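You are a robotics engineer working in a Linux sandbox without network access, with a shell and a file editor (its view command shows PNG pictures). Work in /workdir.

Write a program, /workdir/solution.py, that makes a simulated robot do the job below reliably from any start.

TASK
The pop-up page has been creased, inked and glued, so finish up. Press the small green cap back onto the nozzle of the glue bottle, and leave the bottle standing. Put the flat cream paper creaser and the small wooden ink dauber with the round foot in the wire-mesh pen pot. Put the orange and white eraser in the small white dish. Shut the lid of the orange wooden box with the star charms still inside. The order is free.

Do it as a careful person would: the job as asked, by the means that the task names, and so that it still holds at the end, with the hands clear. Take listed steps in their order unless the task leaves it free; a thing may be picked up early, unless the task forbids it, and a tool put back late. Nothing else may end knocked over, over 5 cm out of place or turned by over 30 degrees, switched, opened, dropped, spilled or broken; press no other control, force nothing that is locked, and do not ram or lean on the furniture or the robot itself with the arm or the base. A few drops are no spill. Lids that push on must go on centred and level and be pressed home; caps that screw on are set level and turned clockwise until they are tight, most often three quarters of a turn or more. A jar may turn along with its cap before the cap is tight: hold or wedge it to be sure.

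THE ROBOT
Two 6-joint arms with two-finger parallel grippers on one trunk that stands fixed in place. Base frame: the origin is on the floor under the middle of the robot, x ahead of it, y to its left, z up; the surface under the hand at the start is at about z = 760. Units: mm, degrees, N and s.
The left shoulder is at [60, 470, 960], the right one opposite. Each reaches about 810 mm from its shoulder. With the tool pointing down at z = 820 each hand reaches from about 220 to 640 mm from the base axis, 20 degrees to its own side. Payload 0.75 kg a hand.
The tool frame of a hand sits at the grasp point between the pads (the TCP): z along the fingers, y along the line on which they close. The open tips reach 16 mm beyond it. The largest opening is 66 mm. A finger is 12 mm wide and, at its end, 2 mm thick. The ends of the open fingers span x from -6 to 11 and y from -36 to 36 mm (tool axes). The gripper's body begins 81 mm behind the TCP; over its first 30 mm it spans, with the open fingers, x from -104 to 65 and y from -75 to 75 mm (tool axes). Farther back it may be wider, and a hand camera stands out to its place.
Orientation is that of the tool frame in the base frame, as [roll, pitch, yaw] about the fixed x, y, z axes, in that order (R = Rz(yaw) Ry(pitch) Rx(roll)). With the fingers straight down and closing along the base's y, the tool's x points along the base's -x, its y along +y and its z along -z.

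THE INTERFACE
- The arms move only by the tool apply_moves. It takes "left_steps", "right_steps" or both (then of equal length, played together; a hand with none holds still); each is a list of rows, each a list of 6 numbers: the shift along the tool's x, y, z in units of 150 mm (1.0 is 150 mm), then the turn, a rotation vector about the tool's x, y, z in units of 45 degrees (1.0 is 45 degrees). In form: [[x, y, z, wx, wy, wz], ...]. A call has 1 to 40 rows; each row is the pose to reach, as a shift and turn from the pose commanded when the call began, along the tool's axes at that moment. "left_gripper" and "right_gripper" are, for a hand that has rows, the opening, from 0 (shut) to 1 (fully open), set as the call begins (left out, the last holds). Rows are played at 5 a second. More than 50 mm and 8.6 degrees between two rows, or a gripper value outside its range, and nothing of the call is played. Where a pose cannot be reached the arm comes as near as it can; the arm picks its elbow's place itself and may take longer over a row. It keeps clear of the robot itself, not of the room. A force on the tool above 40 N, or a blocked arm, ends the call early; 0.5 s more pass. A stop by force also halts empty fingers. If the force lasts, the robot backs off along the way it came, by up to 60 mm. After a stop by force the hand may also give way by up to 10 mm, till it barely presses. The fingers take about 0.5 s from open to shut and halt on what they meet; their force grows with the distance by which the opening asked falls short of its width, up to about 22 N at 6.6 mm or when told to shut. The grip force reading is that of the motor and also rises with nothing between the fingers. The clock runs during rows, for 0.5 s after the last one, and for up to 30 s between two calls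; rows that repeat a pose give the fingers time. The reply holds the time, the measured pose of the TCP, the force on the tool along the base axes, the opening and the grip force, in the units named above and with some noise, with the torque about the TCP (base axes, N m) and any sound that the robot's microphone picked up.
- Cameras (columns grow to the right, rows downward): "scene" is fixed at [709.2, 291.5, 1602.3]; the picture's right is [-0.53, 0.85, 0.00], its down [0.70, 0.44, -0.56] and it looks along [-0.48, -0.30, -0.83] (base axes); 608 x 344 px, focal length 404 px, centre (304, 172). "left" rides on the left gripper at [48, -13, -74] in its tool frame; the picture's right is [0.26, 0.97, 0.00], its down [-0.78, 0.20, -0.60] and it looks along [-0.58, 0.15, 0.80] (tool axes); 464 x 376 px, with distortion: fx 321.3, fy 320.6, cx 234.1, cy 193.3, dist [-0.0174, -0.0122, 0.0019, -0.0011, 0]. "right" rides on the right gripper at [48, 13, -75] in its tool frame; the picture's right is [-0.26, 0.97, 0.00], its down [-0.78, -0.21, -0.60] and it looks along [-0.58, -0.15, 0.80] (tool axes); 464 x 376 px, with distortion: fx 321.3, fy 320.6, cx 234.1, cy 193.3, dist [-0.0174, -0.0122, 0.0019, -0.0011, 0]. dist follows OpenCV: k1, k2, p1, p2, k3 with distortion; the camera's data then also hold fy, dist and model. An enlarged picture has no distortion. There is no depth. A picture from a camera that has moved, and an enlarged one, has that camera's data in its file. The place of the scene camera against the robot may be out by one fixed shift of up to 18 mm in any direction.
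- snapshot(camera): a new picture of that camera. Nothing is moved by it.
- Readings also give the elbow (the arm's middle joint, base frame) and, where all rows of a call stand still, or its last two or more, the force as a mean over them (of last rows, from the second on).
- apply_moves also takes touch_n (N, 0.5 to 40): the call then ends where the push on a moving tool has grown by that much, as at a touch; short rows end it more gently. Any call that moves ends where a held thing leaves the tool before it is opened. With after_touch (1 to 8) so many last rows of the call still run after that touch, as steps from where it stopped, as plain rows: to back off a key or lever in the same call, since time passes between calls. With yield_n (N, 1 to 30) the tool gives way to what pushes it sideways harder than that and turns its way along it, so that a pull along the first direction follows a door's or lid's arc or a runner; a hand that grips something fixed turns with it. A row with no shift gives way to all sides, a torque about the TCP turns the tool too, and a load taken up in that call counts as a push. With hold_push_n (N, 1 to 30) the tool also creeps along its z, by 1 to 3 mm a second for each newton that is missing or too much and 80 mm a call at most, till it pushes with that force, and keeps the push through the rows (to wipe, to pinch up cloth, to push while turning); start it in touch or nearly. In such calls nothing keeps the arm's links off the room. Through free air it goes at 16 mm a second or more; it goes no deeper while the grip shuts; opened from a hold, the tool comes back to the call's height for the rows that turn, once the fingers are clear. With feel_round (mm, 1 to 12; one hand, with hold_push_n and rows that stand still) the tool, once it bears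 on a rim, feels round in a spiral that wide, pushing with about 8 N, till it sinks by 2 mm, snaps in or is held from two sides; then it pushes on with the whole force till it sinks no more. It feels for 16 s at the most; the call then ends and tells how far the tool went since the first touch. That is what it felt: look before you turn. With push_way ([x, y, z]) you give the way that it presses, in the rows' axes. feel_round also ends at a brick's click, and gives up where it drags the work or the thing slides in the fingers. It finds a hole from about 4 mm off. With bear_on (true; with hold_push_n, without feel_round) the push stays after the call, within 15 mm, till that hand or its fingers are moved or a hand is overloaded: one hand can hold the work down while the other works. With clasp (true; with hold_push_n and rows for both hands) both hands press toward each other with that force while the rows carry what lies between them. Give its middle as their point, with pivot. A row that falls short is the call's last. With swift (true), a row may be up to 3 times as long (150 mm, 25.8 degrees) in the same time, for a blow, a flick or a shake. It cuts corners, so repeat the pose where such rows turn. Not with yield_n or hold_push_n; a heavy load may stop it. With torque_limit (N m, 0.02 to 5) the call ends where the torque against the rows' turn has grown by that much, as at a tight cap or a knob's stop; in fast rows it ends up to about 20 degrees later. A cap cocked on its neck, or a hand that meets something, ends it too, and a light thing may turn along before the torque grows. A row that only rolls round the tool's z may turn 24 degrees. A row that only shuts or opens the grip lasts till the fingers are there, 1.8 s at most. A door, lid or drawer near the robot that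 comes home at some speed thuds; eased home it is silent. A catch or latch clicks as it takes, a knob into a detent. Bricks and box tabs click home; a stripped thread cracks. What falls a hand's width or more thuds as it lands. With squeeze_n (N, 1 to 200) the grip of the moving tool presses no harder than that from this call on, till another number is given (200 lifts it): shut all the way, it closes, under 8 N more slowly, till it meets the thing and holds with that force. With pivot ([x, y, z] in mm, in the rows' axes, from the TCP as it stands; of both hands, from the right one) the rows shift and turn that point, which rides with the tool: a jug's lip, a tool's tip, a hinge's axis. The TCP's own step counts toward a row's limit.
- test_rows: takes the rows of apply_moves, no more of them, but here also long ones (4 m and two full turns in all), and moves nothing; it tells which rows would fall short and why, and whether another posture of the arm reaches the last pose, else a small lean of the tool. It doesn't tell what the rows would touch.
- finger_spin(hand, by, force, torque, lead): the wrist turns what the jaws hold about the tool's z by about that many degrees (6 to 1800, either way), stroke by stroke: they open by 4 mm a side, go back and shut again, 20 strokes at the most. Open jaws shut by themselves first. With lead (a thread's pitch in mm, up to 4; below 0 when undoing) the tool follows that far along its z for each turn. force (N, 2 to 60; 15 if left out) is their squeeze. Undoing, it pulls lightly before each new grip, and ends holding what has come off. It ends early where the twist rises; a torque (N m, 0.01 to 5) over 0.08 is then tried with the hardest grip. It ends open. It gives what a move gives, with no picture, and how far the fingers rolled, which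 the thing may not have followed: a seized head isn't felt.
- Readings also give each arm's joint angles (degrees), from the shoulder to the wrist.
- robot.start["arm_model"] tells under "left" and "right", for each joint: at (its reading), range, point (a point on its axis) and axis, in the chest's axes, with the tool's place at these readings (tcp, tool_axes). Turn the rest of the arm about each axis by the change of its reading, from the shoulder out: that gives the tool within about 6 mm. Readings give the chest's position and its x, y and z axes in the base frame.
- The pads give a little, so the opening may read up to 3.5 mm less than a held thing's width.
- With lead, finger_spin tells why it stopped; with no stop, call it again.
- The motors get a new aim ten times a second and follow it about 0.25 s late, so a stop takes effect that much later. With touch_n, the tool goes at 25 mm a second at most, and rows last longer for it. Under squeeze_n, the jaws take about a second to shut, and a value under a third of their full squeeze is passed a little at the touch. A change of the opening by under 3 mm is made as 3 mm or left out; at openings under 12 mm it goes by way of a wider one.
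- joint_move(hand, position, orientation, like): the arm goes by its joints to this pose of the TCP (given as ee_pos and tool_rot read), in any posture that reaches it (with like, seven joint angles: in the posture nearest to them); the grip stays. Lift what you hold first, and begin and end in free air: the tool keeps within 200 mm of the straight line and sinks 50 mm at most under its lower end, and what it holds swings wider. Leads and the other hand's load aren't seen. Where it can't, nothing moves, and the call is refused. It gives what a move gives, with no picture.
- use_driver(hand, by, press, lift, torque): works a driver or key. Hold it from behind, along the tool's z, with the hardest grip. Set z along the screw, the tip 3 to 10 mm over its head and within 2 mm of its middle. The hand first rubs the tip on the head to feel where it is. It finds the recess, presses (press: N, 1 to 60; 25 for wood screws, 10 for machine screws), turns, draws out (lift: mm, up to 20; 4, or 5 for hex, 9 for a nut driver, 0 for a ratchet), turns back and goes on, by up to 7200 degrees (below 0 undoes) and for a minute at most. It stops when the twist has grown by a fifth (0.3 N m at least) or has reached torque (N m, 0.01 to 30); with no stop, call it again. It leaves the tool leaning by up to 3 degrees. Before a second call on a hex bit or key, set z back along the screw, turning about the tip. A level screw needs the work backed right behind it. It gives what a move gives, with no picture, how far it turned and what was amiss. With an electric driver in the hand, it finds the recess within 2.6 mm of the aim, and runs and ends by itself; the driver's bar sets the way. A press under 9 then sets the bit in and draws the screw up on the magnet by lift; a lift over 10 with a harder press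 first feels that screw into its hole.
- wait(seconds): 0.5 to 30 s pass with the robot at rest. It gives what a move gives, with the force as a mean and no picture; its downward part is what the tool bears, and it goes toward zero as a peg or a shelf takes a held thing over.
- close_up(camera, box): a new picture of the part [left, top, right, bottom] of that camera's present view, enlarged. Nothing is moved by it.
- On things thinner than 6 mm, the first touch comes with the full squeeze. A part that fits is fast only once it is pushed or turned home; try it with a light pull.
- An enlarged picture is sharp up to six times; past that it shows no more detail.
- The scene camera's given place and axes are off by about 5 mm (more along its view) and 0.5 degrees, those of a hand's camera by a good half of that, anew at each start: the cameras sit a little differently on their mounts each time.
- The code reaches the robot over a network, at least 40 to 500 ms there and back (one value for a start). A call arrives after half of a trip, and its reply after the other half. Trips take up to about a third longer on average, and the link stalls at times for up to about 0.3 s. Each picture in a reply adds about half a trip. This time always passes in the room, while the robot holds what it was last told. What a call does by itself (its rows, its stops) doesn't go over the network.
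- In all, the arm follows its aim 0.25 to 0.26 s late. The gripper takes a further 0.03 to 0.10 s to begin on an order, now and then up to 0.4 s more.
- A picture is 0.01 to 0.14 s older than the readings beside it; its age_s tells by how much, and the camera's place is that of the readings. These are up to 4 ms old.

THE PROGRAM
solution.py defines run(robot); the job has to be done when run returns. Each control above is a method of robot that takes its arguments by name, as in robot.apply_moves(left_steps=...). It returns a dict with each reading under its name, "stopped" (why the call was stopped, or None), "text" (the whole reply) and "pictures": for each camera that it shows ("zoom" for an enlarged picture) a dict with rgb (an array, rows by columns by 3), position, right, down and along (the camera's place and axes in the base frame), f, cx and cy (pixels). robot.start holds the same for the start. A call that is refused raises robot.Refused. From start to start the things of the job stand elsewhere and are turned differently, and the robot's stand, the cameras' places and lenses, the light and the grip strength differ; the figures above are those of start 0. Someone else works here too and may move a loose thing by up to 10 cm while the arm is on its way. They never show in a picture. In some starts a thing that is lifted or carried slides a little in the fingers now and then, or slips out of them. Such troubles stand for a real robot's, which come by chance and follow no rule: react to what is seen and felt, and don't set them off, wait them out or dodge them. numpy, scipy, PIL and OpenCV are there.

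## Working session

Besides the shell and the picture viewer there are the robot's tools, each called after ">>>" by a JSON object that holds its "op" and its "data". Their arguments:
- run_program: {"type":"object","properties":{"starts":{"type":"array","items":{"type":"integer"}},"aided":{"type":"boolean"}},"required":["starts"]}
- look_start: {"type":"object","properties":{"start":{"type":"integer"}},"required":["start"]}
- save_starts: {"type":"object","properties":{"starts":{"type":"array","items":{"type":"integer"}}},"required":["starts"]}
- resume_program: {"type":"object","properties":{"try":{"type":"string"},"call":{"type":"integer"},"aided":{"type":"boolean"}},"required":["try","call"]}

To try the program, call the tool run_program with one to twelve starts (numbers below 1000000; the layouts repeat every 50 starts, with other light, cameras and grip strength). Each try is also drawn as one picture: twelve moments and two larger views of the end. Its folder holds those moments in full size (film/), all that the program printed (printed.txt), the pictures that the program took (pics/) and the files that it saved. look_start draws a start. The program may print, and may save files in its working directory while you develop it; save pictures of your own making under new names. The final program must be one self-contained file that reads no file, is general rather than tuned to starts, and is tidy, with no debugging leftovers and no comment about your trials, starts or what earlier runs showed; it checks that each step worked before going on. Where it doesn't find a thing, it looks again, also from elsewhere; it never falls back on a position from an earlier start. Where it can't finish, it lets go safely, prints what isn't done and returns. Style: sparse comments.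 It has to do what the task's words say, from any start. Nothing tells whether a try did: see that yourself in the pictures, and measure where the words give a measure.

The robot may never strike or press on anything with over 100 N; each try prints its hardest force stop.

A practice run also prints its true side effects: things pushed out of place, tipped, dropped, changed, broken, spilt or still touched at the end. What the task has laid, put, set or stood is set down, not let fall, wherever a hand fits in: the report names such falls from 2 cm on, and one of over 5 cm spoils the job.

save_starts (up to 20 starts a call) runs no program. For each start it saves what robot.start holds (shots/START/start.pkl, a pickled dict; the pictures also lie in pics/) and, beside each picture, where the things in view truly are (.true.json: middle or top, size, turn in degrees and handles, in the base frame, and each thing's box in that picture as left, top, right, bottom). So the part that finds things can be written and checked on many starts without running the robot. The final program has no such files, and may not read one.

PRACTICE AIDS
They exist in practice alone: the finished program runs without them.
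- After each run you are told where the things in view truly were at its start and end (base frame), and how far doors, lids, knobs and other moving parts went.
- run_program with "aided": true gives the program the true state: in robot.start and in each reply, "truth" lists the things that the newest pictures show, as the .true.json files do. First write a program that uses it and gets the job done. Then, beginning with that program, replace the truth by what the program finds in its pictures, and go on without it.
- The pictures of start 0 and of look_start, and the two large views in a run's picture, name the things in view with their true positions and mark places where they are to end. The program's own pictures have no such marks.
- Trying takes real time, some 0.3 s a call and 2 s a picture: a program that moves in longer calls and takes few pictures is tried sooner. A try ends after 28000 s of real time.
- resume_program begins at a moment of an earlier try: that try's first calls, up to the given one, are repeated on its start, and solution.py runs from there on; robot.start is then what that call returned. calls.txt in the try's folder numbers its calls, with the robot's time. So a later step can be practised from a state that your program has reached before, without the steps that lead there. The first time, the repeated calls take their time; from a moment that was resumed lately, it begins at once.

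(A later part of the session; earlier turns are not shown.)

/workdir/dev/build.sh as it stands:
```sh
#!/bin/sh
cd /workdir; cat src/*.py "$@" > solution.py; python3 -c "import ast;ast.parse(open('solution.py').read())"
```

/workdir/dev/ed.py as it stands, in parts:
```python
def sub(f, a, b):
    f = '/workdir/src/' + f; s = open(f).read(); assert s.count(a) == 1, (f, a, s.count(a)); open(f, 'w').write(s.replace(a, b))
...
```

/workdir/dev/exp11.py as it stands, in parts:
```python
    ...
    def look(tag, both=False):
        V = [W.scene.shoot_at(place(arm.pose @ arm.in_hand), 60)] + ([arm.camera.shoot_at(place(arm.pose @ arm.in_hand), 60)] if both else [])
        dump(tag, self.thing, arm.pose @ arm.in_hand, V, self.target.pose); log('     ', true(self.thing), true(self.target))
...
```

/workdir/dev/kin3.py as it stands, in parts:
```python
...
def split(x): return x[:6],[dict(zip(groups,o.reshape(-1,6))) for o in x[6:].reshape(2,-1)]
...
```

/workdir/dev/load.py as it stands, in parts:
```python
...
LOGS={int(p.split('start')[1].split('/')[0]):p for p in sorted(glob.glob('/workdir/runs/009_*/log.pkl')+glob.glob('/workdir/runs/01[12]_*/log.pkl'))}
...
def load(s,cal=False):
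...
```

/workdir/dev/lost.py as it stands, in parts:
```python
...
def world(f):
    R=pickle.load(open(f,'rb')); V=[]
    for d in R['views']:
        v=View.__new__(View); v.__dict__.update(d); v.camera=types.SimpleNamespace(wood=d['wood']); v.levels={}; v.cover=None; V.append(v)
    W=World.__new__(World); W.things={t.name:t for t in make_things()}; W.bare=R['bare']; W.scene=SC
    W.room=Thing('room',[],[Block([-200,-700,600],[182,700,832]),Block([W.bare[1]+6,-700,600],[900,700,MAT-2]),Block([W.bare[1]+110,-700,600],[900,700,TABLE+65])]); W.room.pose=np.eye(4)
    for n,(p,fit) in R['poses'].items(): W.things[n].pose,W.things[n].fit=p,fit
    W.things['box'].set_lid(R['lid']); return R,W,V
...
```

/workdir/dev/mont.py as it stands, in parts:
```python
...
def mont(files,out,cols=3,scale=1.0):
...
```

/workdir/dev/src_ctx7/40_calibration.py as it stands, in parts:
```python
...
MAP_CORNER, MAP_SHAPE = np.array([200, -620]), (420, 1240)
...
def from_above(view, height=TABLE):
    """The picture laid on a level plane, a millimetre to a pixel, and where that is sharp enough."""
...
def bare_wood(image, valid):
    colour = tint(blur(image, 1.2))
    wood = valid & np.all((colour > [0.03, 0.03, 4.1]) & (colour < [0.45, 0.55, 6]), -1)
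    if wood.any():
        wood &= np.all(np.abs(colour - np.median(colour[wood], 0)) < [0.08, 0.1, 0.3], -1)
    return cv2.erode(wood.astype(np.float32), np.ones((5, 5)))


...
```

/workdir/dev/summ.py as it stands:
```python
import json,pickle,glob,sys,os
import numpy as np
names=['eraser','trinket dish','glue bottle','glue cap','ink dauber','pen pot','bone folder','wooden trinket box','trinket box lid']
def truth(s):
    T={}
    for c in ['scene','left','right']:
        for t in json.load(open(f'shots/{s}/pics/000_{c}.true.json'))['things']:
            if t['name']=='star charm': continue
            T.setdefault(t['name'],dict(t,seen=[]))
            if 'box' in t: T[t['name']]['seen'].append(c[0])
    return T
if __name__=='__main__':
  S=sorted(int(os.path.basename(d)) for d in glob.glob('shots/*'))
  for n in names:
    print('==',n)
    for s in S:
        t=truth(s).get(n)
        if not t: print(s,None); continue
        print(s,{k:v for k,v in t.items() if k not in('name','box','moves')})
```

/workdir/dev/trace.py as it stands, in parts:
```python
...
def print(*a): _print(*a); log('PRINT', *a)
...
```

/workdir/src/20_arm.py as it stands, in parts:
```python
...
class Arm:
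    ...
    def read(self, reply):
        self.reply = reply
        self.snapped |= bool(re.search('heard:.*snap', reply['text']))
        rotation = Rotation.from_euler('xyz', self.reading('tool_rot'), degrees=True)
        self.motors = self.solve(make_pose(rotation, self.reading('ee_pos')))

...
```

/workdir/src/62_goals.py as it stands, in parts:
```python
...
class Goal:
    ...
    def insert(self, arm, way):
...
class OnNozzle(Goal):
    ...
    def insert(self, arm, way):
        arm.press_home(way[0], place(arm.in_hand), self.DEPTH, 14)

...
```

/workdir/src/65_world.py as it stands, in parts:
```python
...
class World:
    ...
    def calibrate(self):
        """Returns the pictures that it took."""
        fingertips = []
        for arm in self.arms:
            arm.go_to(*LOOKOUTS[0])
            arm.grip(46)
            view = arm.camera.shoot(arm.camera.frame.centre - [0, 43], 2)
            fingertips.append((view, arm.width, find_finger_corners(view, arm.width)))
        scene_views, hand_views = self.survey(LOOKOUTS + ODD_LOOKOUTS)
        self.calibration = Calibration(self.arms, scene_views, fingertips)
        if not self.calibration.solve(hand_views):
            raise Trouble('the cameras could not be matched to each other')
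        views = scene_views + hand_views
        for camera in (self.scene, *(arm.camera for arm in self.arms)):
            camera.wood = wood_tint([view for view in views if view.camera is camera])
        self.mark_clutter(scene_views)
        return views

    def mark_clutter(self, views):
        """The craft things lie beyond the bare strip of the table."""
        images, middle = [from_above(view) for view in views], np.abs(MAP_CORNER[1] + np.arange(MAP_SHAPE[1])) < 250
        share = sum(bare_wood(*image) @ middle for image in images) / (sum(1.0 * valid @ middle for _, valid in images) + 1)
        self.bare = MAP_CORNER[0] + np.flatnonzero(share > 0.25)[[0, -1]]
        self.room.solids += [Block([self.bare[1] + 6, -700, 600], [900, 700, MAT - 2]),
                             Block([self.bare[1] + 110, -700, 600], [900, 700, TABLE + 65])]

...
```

```bash
cd /workdir && cut -c1-210 runs/033_start42/trace.txt; ls runs/033_start42; cat dev/load.py; cat dev/mont.py
```

```text
#2 grip 46 t4 left tip [294.7 380.2 999.3] F [ 9.3 -3.5  2.7] w 46.1
#5 grip 46 t8 right tip [ 294.3 -379.2 1001.1] F [8.1 2.8 1.1] w 46.1
#12 grip 66 t14 left tip [ 233.9  472.8 1067. ] F [8.4 1.6 6.5] w 66.1
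#44 grip 66 t72 right tip [ 233.  -471.7 1066.4] F [ 0.   0.4 -2.4] w 66.1
calibrated; bare [205 501] call 75 links 28 [19.1 -6.2  0.8  0.  -0.7 -0.   1.2 -0.1 -0.  -2.3  0.2  1.5 -0.6 -0.8  4.8 -0.  -0.  -0.   0.9 -0.1  0.   0.2 -3.3 -2.9 -0.1  0.7  3.7  0.   0.   0. ]
identify bottle True [508.3 -80.5 845. ] y0 t0 0.35  true [502.0, -86.0, 845.0] y38.0 t0 @75
identify creaser True [358.3 318.4 763.5] y138 t0 0.80  true [358.0, 315.0, 763.0] y138.0 t0 @75
lid 108 {'name': 'trinket box lid', 'centre': [530.0, -180.0, 821.0], 'handles': [[543.0, -168.0, 857.0]], 'moves': 'turns', 'axis': [0.0, 1.0, 0.0], 'pivot': [516.0, -180.0, 788.0], 'now': 110.0, 'shut_open': 
identify box True [ 502.2 -174.   807.3] y1 t0 0.50 108 true [480.0, -180.0, 774.0] y-90.0 t0 @74
identify dish True [368.5  59.2 772.5] y0 t0 0.73  true [364.0, 56.0, 773.0] y114.0 t0 @75
identify pot True [504.5 156.4 809. ] y0 t0 0.51  true [502.0, 152.0, 809.0] y-89.0 t0 @75
identify dauber True [506.9 319.4 792. ] y0 t0 0.43  true [506.0, 315.0, 795.0] y171.0 t0 @75
identify eraser True [ 357.6 -102.8  766. ] y-60 t0 0.48  true [351.0, -106.0, 766.0] y-61.0 t0 @75
identify cap True [504.9  25.1 770.1] y0 t0 0.50  true [500.0, 20.0, 771.0] y-90.0 t0 @72
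plan eraser InDish 4.8 right [-144.9   15.2   -0.     0.1]
plan cap OnNozzle 121.1 right [17.3 39.1 -0.1  1. ]
plan dauber StandingInPot 138.1 left [16.3  8.8 -0.   1. ]
plan creaser LeaningInPot 5.1 left [63.   6.7  0.   0.6]
END t130 calls 75 real 209 cpu 89 MB 403
calls.txt
film
film.png
look.pkl
moves.pkl
pics
printed.txt
solution.py
trace.txt
views.pkl
from scipy.optimize import least_squares
import sys,pickle,glob,time,os,types
sys.path.insert(0,'/workdir/dev')
exec(''.join(open(f).read() for f in sorted(glob.glob('/workdir/src/*.py'))))
np.set_printoptions(suppress=True, precision=1, linewidth=190)
LOGS={int(p.split('start')[1].split('/')[0]):p for p in sorted(glob.glob('/workdir/runs/009_*/log.pkl')+glob.glob('/workdir/runs/01[12]_*/log.pkl'))}
def mkview(d,cam):
    v=View.__new__(View); v.__dict__.update(d); v.pose=v.given_pose; v.camera=cam; v.levels={}; v.cover=None
    if cam.arm: v.motors=cam.arm.solve(v.given_pose@inverse(cam.given_mount))
    return v
def load(s,cal=False):
    L=pickle.load(open(LOGS[s],'rb')); robot=types.SimpleNamespace(start=L['start'])
    arms=[Arm(robot,k) for k in('left','right')]; A=dict(left=arms[0].camera,right=arms[1].camera,low=arms[1].camera); sc=Camera(robot)
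    scene=[mkview(d,sc) for d in L['scene']]
    hand=[mkview(d,A[k]) for k,d in L['hand'] if k!='low']; low=[mkview(d,A[k]) for k,d in L['hand'] if k=='low']
    tips=[(mkview(d,A[k]),float(w)) for k,w,d in L['tips']]
    tips=[(v,w,find_finger_corners(v,w)) for v,w in tips]
    if cal:
        C=Calibration(arms,scene,tips); C._apply(pickle.load(open('/workdir/dev/cal_%d.pkl'%s,'rb'))[0])
        for v in scene+hand+low: v.pose=v.camera.true_pose(v)
        f='/workdir/dev/wood_%d.pkl'%s
        if not os.path.exists(f): pickle.dump([wood_tint([v for v in scene[1:]+hand if v.camera is c]) for c in (sc,A['left'],A['right'])],open(f,'wb'))
        sc.wood,A['left'].wood,A['right'].wood=pickle.load(open(f,'rb'))
    return L,arms,scene,hand,low,tips
TN={'eraser':'eraser','dish':'trinket dish','bottle':'glue bottle','cap':'glue cap','dauber':'ink dauber','pot':'pen pot','creaser':'bone folder','box':'wooden trinket box'}
def true_pose(name,T):
    t=T[TN[name]]; return shift(*t['centre'][:2],760)@turn('z',t['yaw']+(90 if name=='box' else 0))
def draw(v,items,k=2,count=400):
    im=cv2.resize(np.ascontiguousarray(v.rgb[...,::-1]),None,fx=k,fy=k,interpolation=cv2.INTER_CUBIC)
    for parts,pose in items:
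        if ((place(pose)-place(v.pose))@v.pose[:3,2])<30: continue
        P,N,C=outline(parts,pose,v,count)
        for u in (v.project(carry(pose,P))+0.5)*k-0.5:
            if np.abs(u).max()<5000: cv2.circle(im,tuple(int(x) for x in (u*4).round()),4,(0,0,255),-1,cv2.LINE_AA,2)
    return im

from summ import truth
YS=dict(eraser=8,creaser=4,box=6)

TH={t.name:t for t in make_things()}; PARTS={n:t.parts for n,t in TH.items()}
import sys,cv2,numpy as np
def mont(files,out,cols=3,scale=1.0):
    ims=[cv2.imread(f) if isinstance(f,str) else f for f in files]
    h=max(i.shape[0] for i in ims);w=max(i.shape[1] for i in ims)
    rows=(len(ims)+cols-1)//cols
    M=np.zeros((rows*h,cols*w,3),np.uint8)
    for k,i in enumerate(ims):
        M[(k//cols)*h:(k//cols)*h+i.shape[0],(k%cols)*w:(k%cols)*w+i.shape[1]]=i
    if scale!=1: M=cv2.resize(M,None,fx=scale,fy=scale,interpolation=cv2.INTER_AREA if scale<1 else cv2.INTER_CUBIC)
    cv2.imwrite(out,M)
if __name__=='__main__':
    mont(sys.argv[4:],sys.argv[1],int(sys.argv[2]),float(sys.argv[3]))
```

```bash
cd /workdir && cat > dev/bare1.py <<'E'
exec(open('/workdir/dev/lost.py').read().split("if __name__")[0])
from mont import mont
R,W,V=world('runs/033_start42/look.pkl')
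rows=[]
for sel in (lambda v:v.cam=='scene',lambda v:v.cam!='scene'):
    I=[from_above(v) for v in V if sel(v)]; n=sum(1.0*v for _,v in I)+1e-6
    rows.append((sum(i*v[...,None] for i,v in I)/n[...,None])[...,::-1].astype(np.uint8)[::-1,::-1])
    rows.append(np.dstack([255*sum(bare_wood(*i) for i in I)/n]*2+[np.maximum(255*sum(bare_wood(*i) for i in I)/n,90*(n<.5))]).astype(np.uint8)[::-1,::-1])
mont(rows,'dev/m.png',1,.75)
E
export OMP_NUM_THREADS=1 OPENBLAS_NUM_THREADS=1; python3 dev/bare1.py; grep -n "bare\b" src/*.py | cut -c1-170
```

```text
src/40_calibration.py:39:    """The bare wood's grain from above, without its long streaks, and where there is bare wood."""
src/62_goals.py:131:        x = np.interp(x, [0, 1], self.world.bare + [self.thing.size / 2 + 20, -30])
src/65_world.py:70:        """The craft things lie beyond the bare strip of the table."""
src/65_world.py:73:        self.bare = MAP_CORNER[0] + np.flatnonzero(share > 0.25)[[0, -1]]
src/65_world.py:74:        self.room.solids += [Block([self.bare[1] + 6, -700, 600], [900, 700, MAT - 2]),
src/65_world.py:75:                             Block([self.bare[1] + 110, -700, 600], [900, 700, TABLE + 65])]
src/65_world.py:86:        near, far = self.bare
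```

View /workdir/dev/m.png

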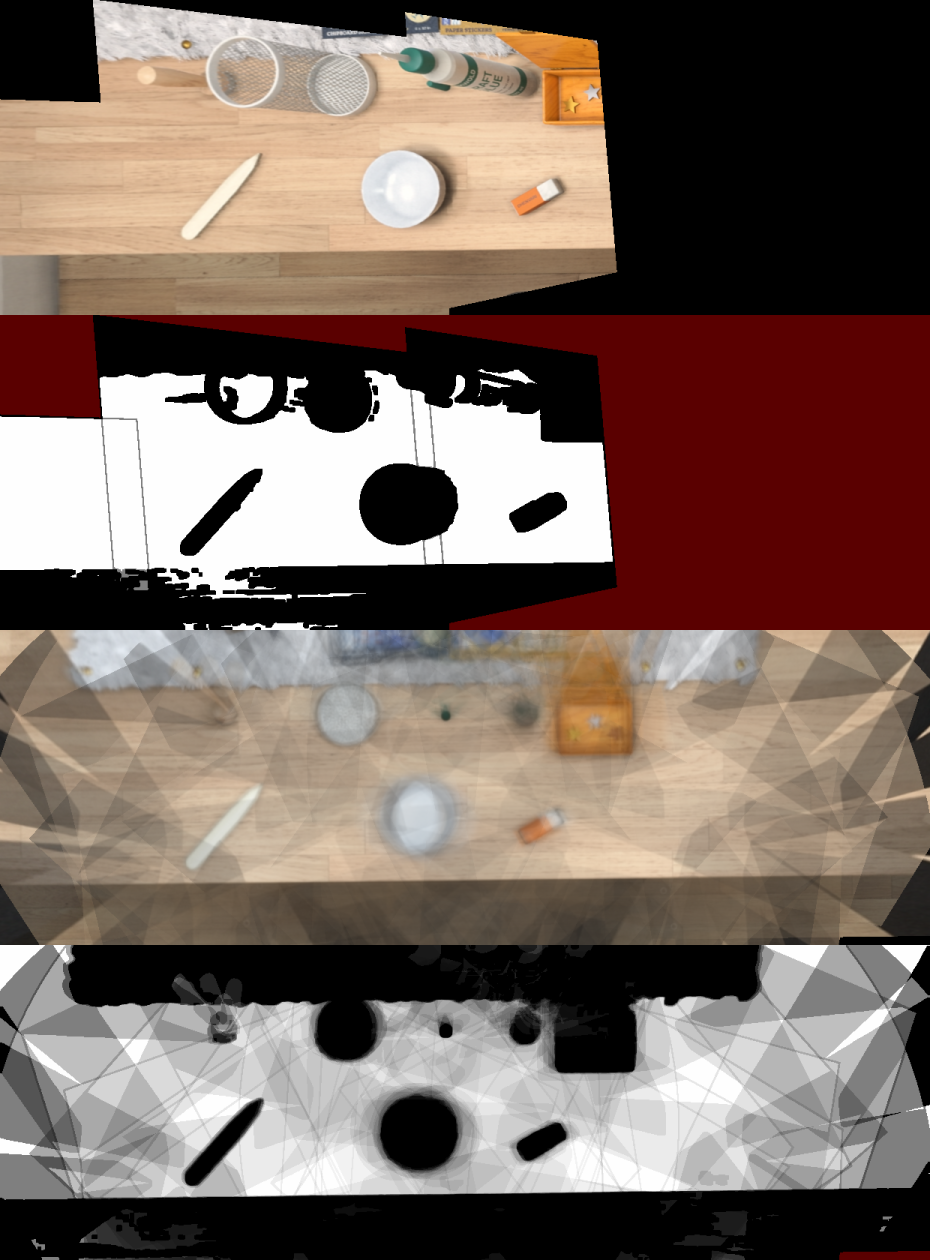

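```bash
cd /workdir && cat > dev/bare2.py <<'E'
exec(open('/workdir/dev/lost.py').read().split("if __name__")[0])
def profile(views,half):
    middle=np.abs(MAP_CORNER[1]+np.arange(MAP_SHAPE[1]))<half; wood=seen=0
    for v in views:
        i,valid=from_above(v); wood=wood+bare_wood(i,valid)@middle; seen=seen+1.0*valid@middle
    return wood/(seen+1)
def show(tag,scene,hand,boxx):
    old=MAP_CORNER[0]+np.flatnonzero(profile(scene,250)>.25)[[0,-1]]; s=profile(hand,380)
    out=[MAP_CORNER[0]+np.flatnonzero(s>k*s.max())[[0,-1]] for k in(.15,.25,.35)]
    a,b=out[1]-MAP_CORNER[0]
    print(tag,'box',boxx,'old',old,'new',*out,'max %.2f'%s.max(),'inside min %.2f outside max %.2f %.2f'%(s[a+12:b-12].min()/s.max(),s[:a-12].max()/s.max(),s[b+12:].max()/s.max()),flush=True)
R,W,V=world('runs/033_start42/look.pkl'); show(42,[v for v in V if v.cam=='scene'],[v for v in V if v.cam!='scene'],480)
for s in LOGS:
    L,arms,scene,hand,low,tips=load(s,True); show(s,scene[1:],hand,'')
E
export OMP_NUM_THREADS=1 OPENBLAS_NUM_THREADS=1; python3 dev/bare2.py
```

```text
42 box 480 old [205 501] new [286 546] [286 544] [287 542] max 0.85 inside min 0.48 outside max 0.03 0.03
0 box  old [238 495] new [238 497] [238 495] [238 494] max 0.82 inside min 0.46 outside max 0.04 0.02
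3 box  old [231 485] new [229 490] [230 488] [231 486] max 0.78 inside min 0.50 outside max 0.03 0.01
1 box  old [229 484] new [227 486] [227 484] [228 483] max 0.81 inside min 0.42 outside max 0.02 0.01
2 box  old [290 545] new [289 548] [289 548] [289 547] max 0.69 inside min 0.54 outside max 0.03 0.05
10 box  old [232 489] new [230 491] [230 489] [231 487] max 0.91 inside min 0.41 outside max 0.03 0.01
11 box  old [287 544] new [286 546] [286 545] [286 544] max 0.78 inside min 0.45 outside max 0.09 0.02
4 box  old [241 496] new [239 499] [240 498] [240 496] max 0.79 inside min 0.47 outside max 0.05 0.06
5 box  old [230 486] new [230 490] [232 488] [232 486] max 0.85 inside min 0.43 outside max 0.03 0.03
6 box  old [289 547] new [288 549] [288 548] [289 547] max 0.69 inside min 0.57 outside max 0.08 0.03
7 box  old [282 537] new [279 539] [280 538] [281 537] max 0.76 inside min 0.52 outside max 0.03 0.02
8 box  old [237 491] new [236 495] [237 493] [237 492] max 0.82 inside min 0.52 outside max 0.07 0.00
9 box  old [234 504] new [234 494] [234 492] [235 491] max 0.82 inside min 0.44 outside max 0.05 0.03
```

```bash
cd /workdir && python3 - <<'E'
import glob,json,numpy as np
S={}
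for p in glob.glob('runs/*_start*/pics/*scene.json')+glob.glob('shots/*/pics/*scene.json'):
    s=int(p.split('/')[1].split('start')[-1]); S[s]=json.load(open(p))
print(len(S), list(next(iter(S.values())).keys()))
for s,j in sorted(S.items(),key=lambda kv:kv[1]['position'][1]):
    print(s,np.round(j['position']).astype(int).tolist(),round(j['f']),end=' | ')
E
ls runs/032_start42/pics | head -5; df -h /workdir | tail -1
```

```text
76 ['position', 'right', 'down', 'along', 'f', 'cx', 'cy', 'age_s']
8 [903, -797, 1570] 473 | 21 [480, -676, 1360] 423 | 42 [381, -600, 1374] 450 | 3 [520, -598, 1382] 420 | 60 [958, -574, 1663] 473 | 19 [499, -536, 1426] 418 | 10 [603, -483, 1485] 391 | 71 [-200, -378, 1514] 473 | 14 [840, -376, 1393] 435 | 66 [-228, -366, 1397] 473 | 113 [834, -353, 1406] 428 | 58 [-178, -284, 1569] 473 | 5 [872, 236, 1440] 473 | 34 [678, 249, 1637] 446 | 23 [826, 255, 1506] 473 | 61 [875, 279, 1486] 418 | 55 [809, 281, 1490] 473 | 0 [709, 292, 1602] 404 | 43 [683, 309, 1580] 384 | 67 [847, 349, 1459] 405 | 2 [900, 353, 1473] 396 | 4 [860, 357, 1440] 435 | 64 [671, 358, 1527] 409 | 15 [885, 359, 1448] 473 | 32 [872, 363, 1422] 400 | 9 [857, 375, 1448] 406 | 73 [862, 389, 1380] 473 | 13 [855, 396, 1472] 427 | 74 [841, 398, 1497] 417 | 16 [771, 423, 1429] 461 | 76 [653, 428, 1555] 404 | 44 [654, 434, 1555] 429 | 30 [609, 443, 1515] 385 | 77 [643, 444, 1541] 470 | 70 [734, 460, 1568] 420 | 22 [806, 466, 1392] 419 | 40 [436, 472, 1550] 420 | 36 [629, 472, 1530] 423 | 7 [652, 474, 1503] 402 | 35 [642, 478, 1535] 372 | 75 [606, 484, 1539] 404 | 17 [624, 491, 1550] 381 | 50 [-233, 498, 1457] 385 | 26 [541, 516, 1552] 392 | 20 [892, 520, 1368] 440 | 27 [443, 539, 1558] 425 | 11 [634, 540, 1499] 391 | 41 [487, 553, 1489] 402 | 25 [523, 564, 1513] 406 | 37 [708, 564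, 1446] 396 | 65 [462, 578, 1611] 376 | 39 [548, 582, 1533] 378 | 52 [672, 590, 1502] 362 | 78 [900, 600, 1815] 473 | 57 [462, 607, 1455] 403 | 72 [543, 621, 1448] 398 | 18 [486, 624, 1538] 376 | 59 [521, 634, 1464] 353 | 38 [433, 637, 1462] 360 | 68 [644, 637, 1445] 375 | 24 [598, 655, 1495] 376 | 28 [550, 697, 1446] 371 | 1 [607, 700, 1393] 366 | 54 [156, 716, 1429] 365 | 62 [332, 728, 1876] 473 | 6 [546, 764, 1844] 473 | 33 [628, 768, 1800] 473 | 53 [723, 792, 1776] 473 | 12 [448, 805, 1789] 473 | 56 [685, 810, 1748] 473 | 31 [507, 856, 1764] 473 | 63 [507, 894, 1788] 473 | 79 [792, 929, 2144] 473 | 51 [734, 932, 1628] 473 | 29 [354, 1040, 1571] 473 | 69 [420, 1049, 2144] 473 | 000_left.json
000_left.png
000_right.json
000_right.png
000_scene.json
/dev/vda        252G  9.8G   72G  13% /
```

```bash
cd /workdir && python3 - <<'E'
exec(open('dev/ed.py').read())
sub('65_world.py', "        self.mark_clutter(scene_views)\n", "        self.mark_clutter(hand_views)\n")
sub('65_world.py', """        images, middle = [from_above(view) for view in views], np.abs(MAP_CORNER[1] + np.arange(MAP_SHAPE[1])) < 250
        share = sum(bare_wood(*image) @ middle for image in images) / (sum(1.0 * valid @ middle for _, valid in images) + 1)
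        self.bare = MAP_CORNER[0] + np.flatnonzero(share > 0.25)[[0, -1]]
""", """        middle = np.abs(MAP_CORNER[1] + np.arange(MAP_SHAPE[1])) < 380
        wood, seen = sum(np.array([bare_wood(image, valid), valid]) @ middle for image, valid in map(from_above, views))
        share = wood / (seen + 1)
        self.bare = MAP_CORNER[0] + np.flatnonzero(share > share.max() / 4)[[0, -1]]
""")
E
cat > /tmp/t.py <<'E'
exec(open('/workdir/dev/lost.py').read().split("if __name__")[0])
R,W,V=world('runs/033_start42/look.pkl'); W.mark_clutter([v for v in V if v.cam!='scene']); print(W.bare)
E
python3 /tmp/t.py; cat src/30_camera.py
```

```text
[286 544]
# ---------------------------------------------------------------- pictures

def camera_pose(picture):
    axes = np.transpose([picture['right'], picture['down'], picture['along']])
    return make_pose(Rotation.from_matrix(axes), picture['position'])


def blur(image, sigma):
    return cv2.GaussianBlur(image, (0, 0), sigma)


def masked_blur(image, mask, sigma):
    return blur(image * mask, sigma) / (blur(mask, sigma) + 1e-6)


class View:
    """A picture without distortion, and the pose of its camera."""

    def __init__(self, picture, camera):
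        self.camera, self.rgb = camera, np.asarray(picture['rgb'])
        self.f, self.centre = picture['f'], np.array([picture['cx'], picture['cy']])
        self.size = np.array(self.rgb.shape[1::-1])
        self.pose = self.given_pose = camera_pose(picture)
        self.levels, self.cover = {}, None

    def project(self, points):
        local = (points - place(self.pose)) @ self.pose[:3, :3]
        return self.centre + self.f * local[..., :2] / np.maximum(local[..., 2:], 1e-3)

    def depth(self, points):
        return (points - place(self.pose)) @ self.pose[:3, 2]

    def contains(self, pixels, margin=0):
        return np.all((pixels >= margin) & (pixels <= self.size - 1 - margin), -1)

    def rays(self, pixels):
        """Directions in the camera's own axes."""
        return unit(np.c_[pixels - self.centre, np.full(len(pixels), self.f)])


class Camera:
    """The scene camera, or the camera of an arm. self.error leads from its given place to its true one."""

    def __init__(self, robot, arm=None):
        self.robot, self.arm, self.name = robot, arm, arm.side if arm else 'scene'
        self.frame = View(robot.start['pictures'][self.name], self)
        self.given_mount = inverse(arm.forward(arm.motors)) @ self.frame.given_pose if arm else None
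        self.error, self.wood = np.eye(4), None

    @property
    def mount(self):
        return self.given_mount @ self.error

    def true_pose(self, view):
        if self.arm is None:
            return view.given_pose @ self.error
        joints = view.motors + self.arm.offsets
        return self.arm.forward(joints) @ self.arm.flaw(joints) @ self.mount

    def present_frame(self):
        """What the whole picture would cover now."""
        self.frame.pose = self.arm.pose @ self.mount if self.arm else self.true_pose(self.frame)
        return self.frame

    def shoot(self, pixel=None, zoom=1.0):
        half = self.frame.size / 2 / zoom
        middle = half if pixel is None else np.clip(pixel, half, self.frame.size - half)
        box = np.clip(np.r_[middle - half, middle + half], 0, np.tile(self.frame.size, 2))
        view = View(self.robot.close_up(camera=self.name, box=box.round(1).tolist())['pictures']['zoom'], self)
        if self.arm:
            view.motors = self.arm.motors = self.arm.solve(view.given_pose @ inverse(self.given_mount))
        view.pose = self.true_pose(view)
        return view

    def shoot_at(self, point, span):
        """A picture of about the span around the point, or of the part of the view that is nearest to it."""
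        frame = self.present_frame()
        zoom = frame.size.min() * norm(point - place(frame.pose)) / (frame.f * span)
        return self.shoot(frame.project(point), np.clip(zoom, 1, 6))
```

>>> {"op": "save_starts", "data": {"starts": [200,201,202,203,204,205,206,207,208,209,210,211,212,213,214,215,216,217,218,219]}}

```text
shots/200: start.pkl, pics/000_scene.true.json, pics/000_right.true.json, pics/000_left.true.json
shots/201: start.pkl, pics/000_scene.true.json, pics/000_right.true.json, pics/000_left.true.json
shots/202: start.pkl, pics/000_scene.true.json, pics/000_right.true.json, pics/000_left.true.json
shots/203: start.pkl, pics/000_scene.true.json, pics/000_right.true.json, pics/000_left.true.json
shots/204: start.pkl, pics/000_scene.true.json, pics/000_right.true.json, pics/000_left.true.json
shots/205: start.pkl, pics/000_scene.true.json, pics/000_right.true.json, pics/000_left.true.json
shots/206: start.pkl, pics/000_scene.true.json, pics/000_right.true.json, pics/000_left.true.json
shots/207: start.pkl, pics/000_scene.true.json, pics/000_right.true.json, pics/000_left.true.json
shots/208: start.pkl, pics/000_scene.true.json, pics/000_right.true.json, pics/000_left.true.json
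shots/209: start.pkl, pics/000_scene.true.json, pics/000_right.true.json, pics/000_left.true.json
shots/210: start.pkl, pics/000_scene.true.json, pics/000_right.true.json, pics/000_left.true.json
shots/211: start.pkl, pics/000_scene.true.json, pics/000_right.true.json, pics/000_left.true.json
shots/212: start.pkl, pics/000_scene.true.json, pics/000_right.true.json, pics/000_left.true.json
shots/213: start.pkl, pics/000_scene.true.json, pics/000_right.true.json, pics/000_left.true.json
shots/214: start.pkl, pics/000_scene.true.json, pics/000_right.true.json, pics/000_left.true.json
shots/215: start.pkl, pics/000_scene.true.json, pics/000_right.true.json, pics/000_left.true.json
shots/216: start.pkl, pics/000_scene.true.json, pics/000_right.true.json, pics/000_left.true.json
shots/217: start.pkl, pics/000_scene.true.json, pics/000_right.true.json, pics/000_left.true.json
shots/218: start.pkl, pics/000_scene.true.json, pics/000_right.true.json, pics/000_left.true.json
shots/219: start.pkl, pics/000_scene.true.json, pics/000_right.true.json, pics/000_left.true.json
```

>>> {"op": "save_starts", "data": {"starts": [220,221,222,223,224,225,226,227,228,229,230,231,232,233,234,235,236,237,238,239]}}

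```text
shots/220: start.pkl, pics/000_scene.true.json, pics/000_right.true.json, pics/000_left.true.json
shots/221: start.pkl, pics/000_scene.true.json, pics/000_right.true.json, pics/000_left.true.json
shots/222: start.pkl, pics/000_scene.true.json, pics/000_right.true.json, pics/000_left.true.json
shots/223: start.pkl, pics/000_scene.true.json, pics/000_right.true.json, pics/000_left.true.json
shots/224: start.pkl, pics/000_scene.true.json, pics/000_right.true.json, pics/000_left.true.json
shots/225: start.pkl, pics/000_scene.true.json, pics/000_right.true.json, pics/000_left.true.json
shots/226: start.pkl, pics/000_scene.true.json, pics/000_right.true.json, pics/000_left.true.json
shots/227: start.pkl, pics/000_scene.true.json, pics/000_right.true.json, pics/000_left.true.json
shots/228: start.pkl, pics/000_scene.true.json, pics/000_right.true.json, pics/000_left.true.json
shots/229: start.pkl, pics/000_scene.true.json, pics/000_right.true.json, pics/000_left.true.json
shots/230: start.pkl, pics/000_scene.true.json, pics/000_right.true.json, pics/000_left.true.json
shots/231: start.pkl, pics/000_scene.true.json, pics/000_right.true.json, pics/000_left.true.json
shots/232: start.pkl, pics/000_scene.true.json, pics/000_right.true.json, pics/000_left.true.json
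shots/233: start.pkl, pics/000_scene.true.json, pics/000_right.true.json, pics/000_left.true.json
shots/234: start.pkl, pics/000_scene.true.json, pics/000_right.true.json, pics/000_left.true.json
shots/235: start.pkl, pics/000_scene.true.json, pics/000_right.true.json, pics/000_left.true.json
shots/236: start.pkl, pics/000_scene.true.json, pics/000_right.true.json, pics/000_left.true.json
shots/237: start.pkl, pics/000_scene.true.json, pics/000_right.true.json, pics/000_left.true.json
shots/238: start.pkl, pics/000_scene.true.json, pics/000_right.true.json, pics/000_left.true.json
shots/239: start.pkl, pics/000_scene.true.json, pics/000_right.true.json, pics/000_left.true.json
```

```bash
cd /workdir && python3 - <<'E'
import glob,json,sys,numpy as np,cv2
sys.path.insert(0,'dev')
from mont import mont
ims=[]
for s in range(200,240):
    j=json.load(open(f'shots/{s}/pics/000_scene.json')); im=cv2.imread(f'shots/{s}/pics/000_scene.png')
    cv2.putText(im,'%d %s'%(s,np.round(j['position']).astype(int).tolist()),(5,35),0,1.1,(0,0,255),3); ims.append(im)
mont(ims,'dev/m.png',6,.42)
E
```

```text
(no output)
```

View /workdir/dev/m.png

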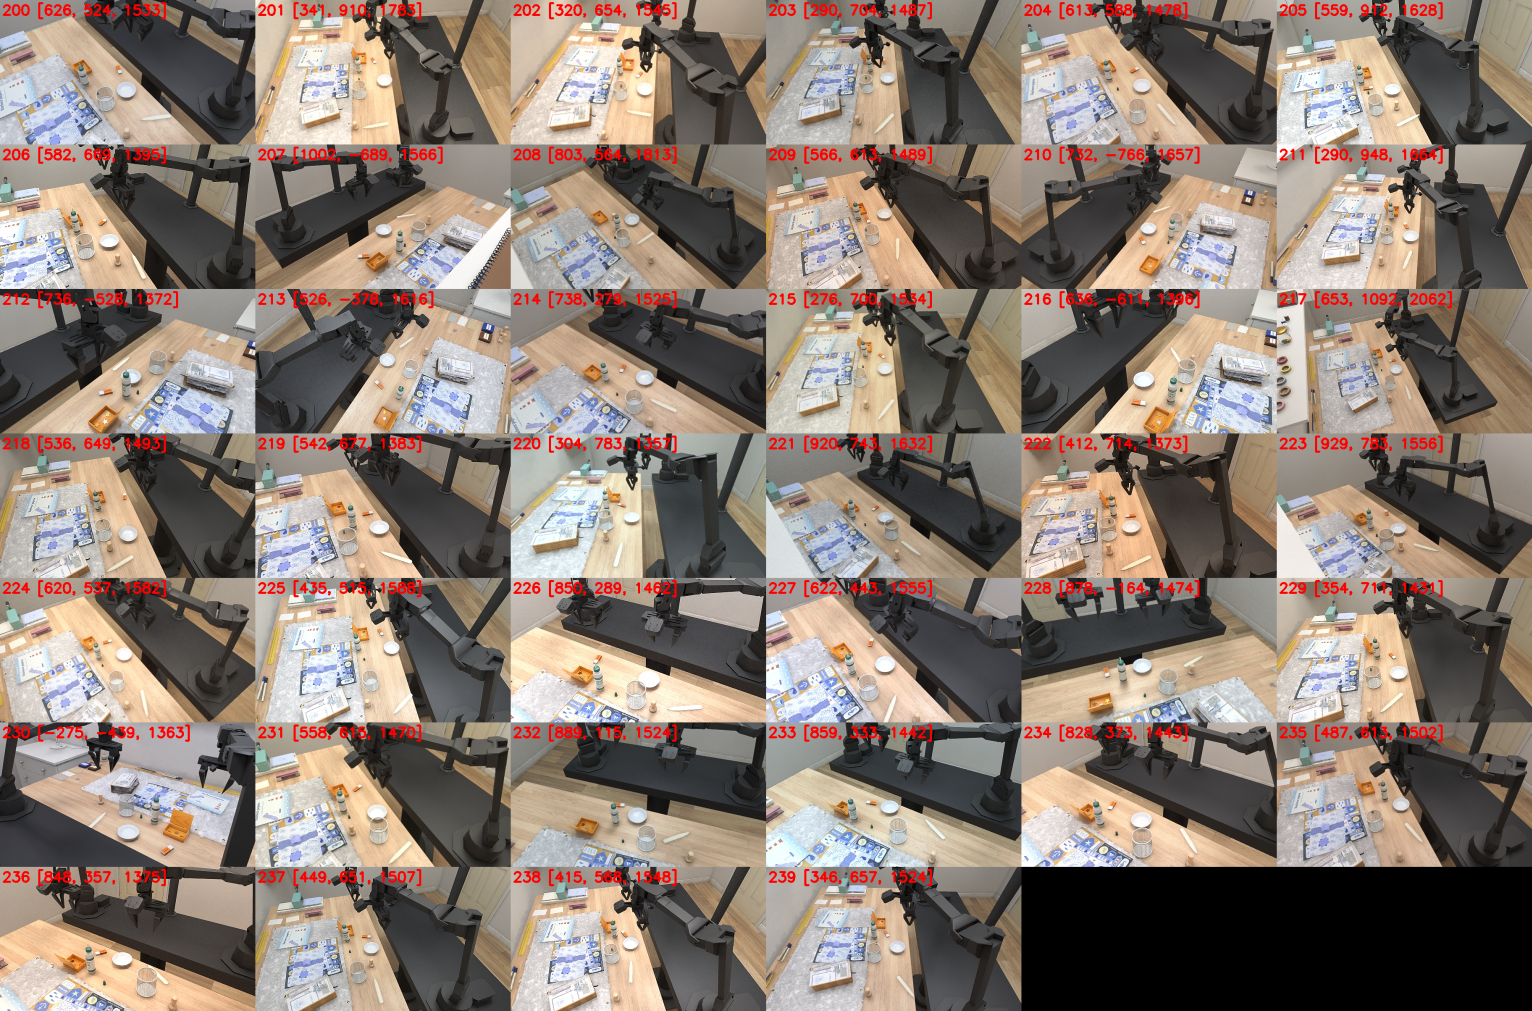

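```bash
cd /workdir && dev/build.sh dev/trace.py
```

```text
(no output)
```

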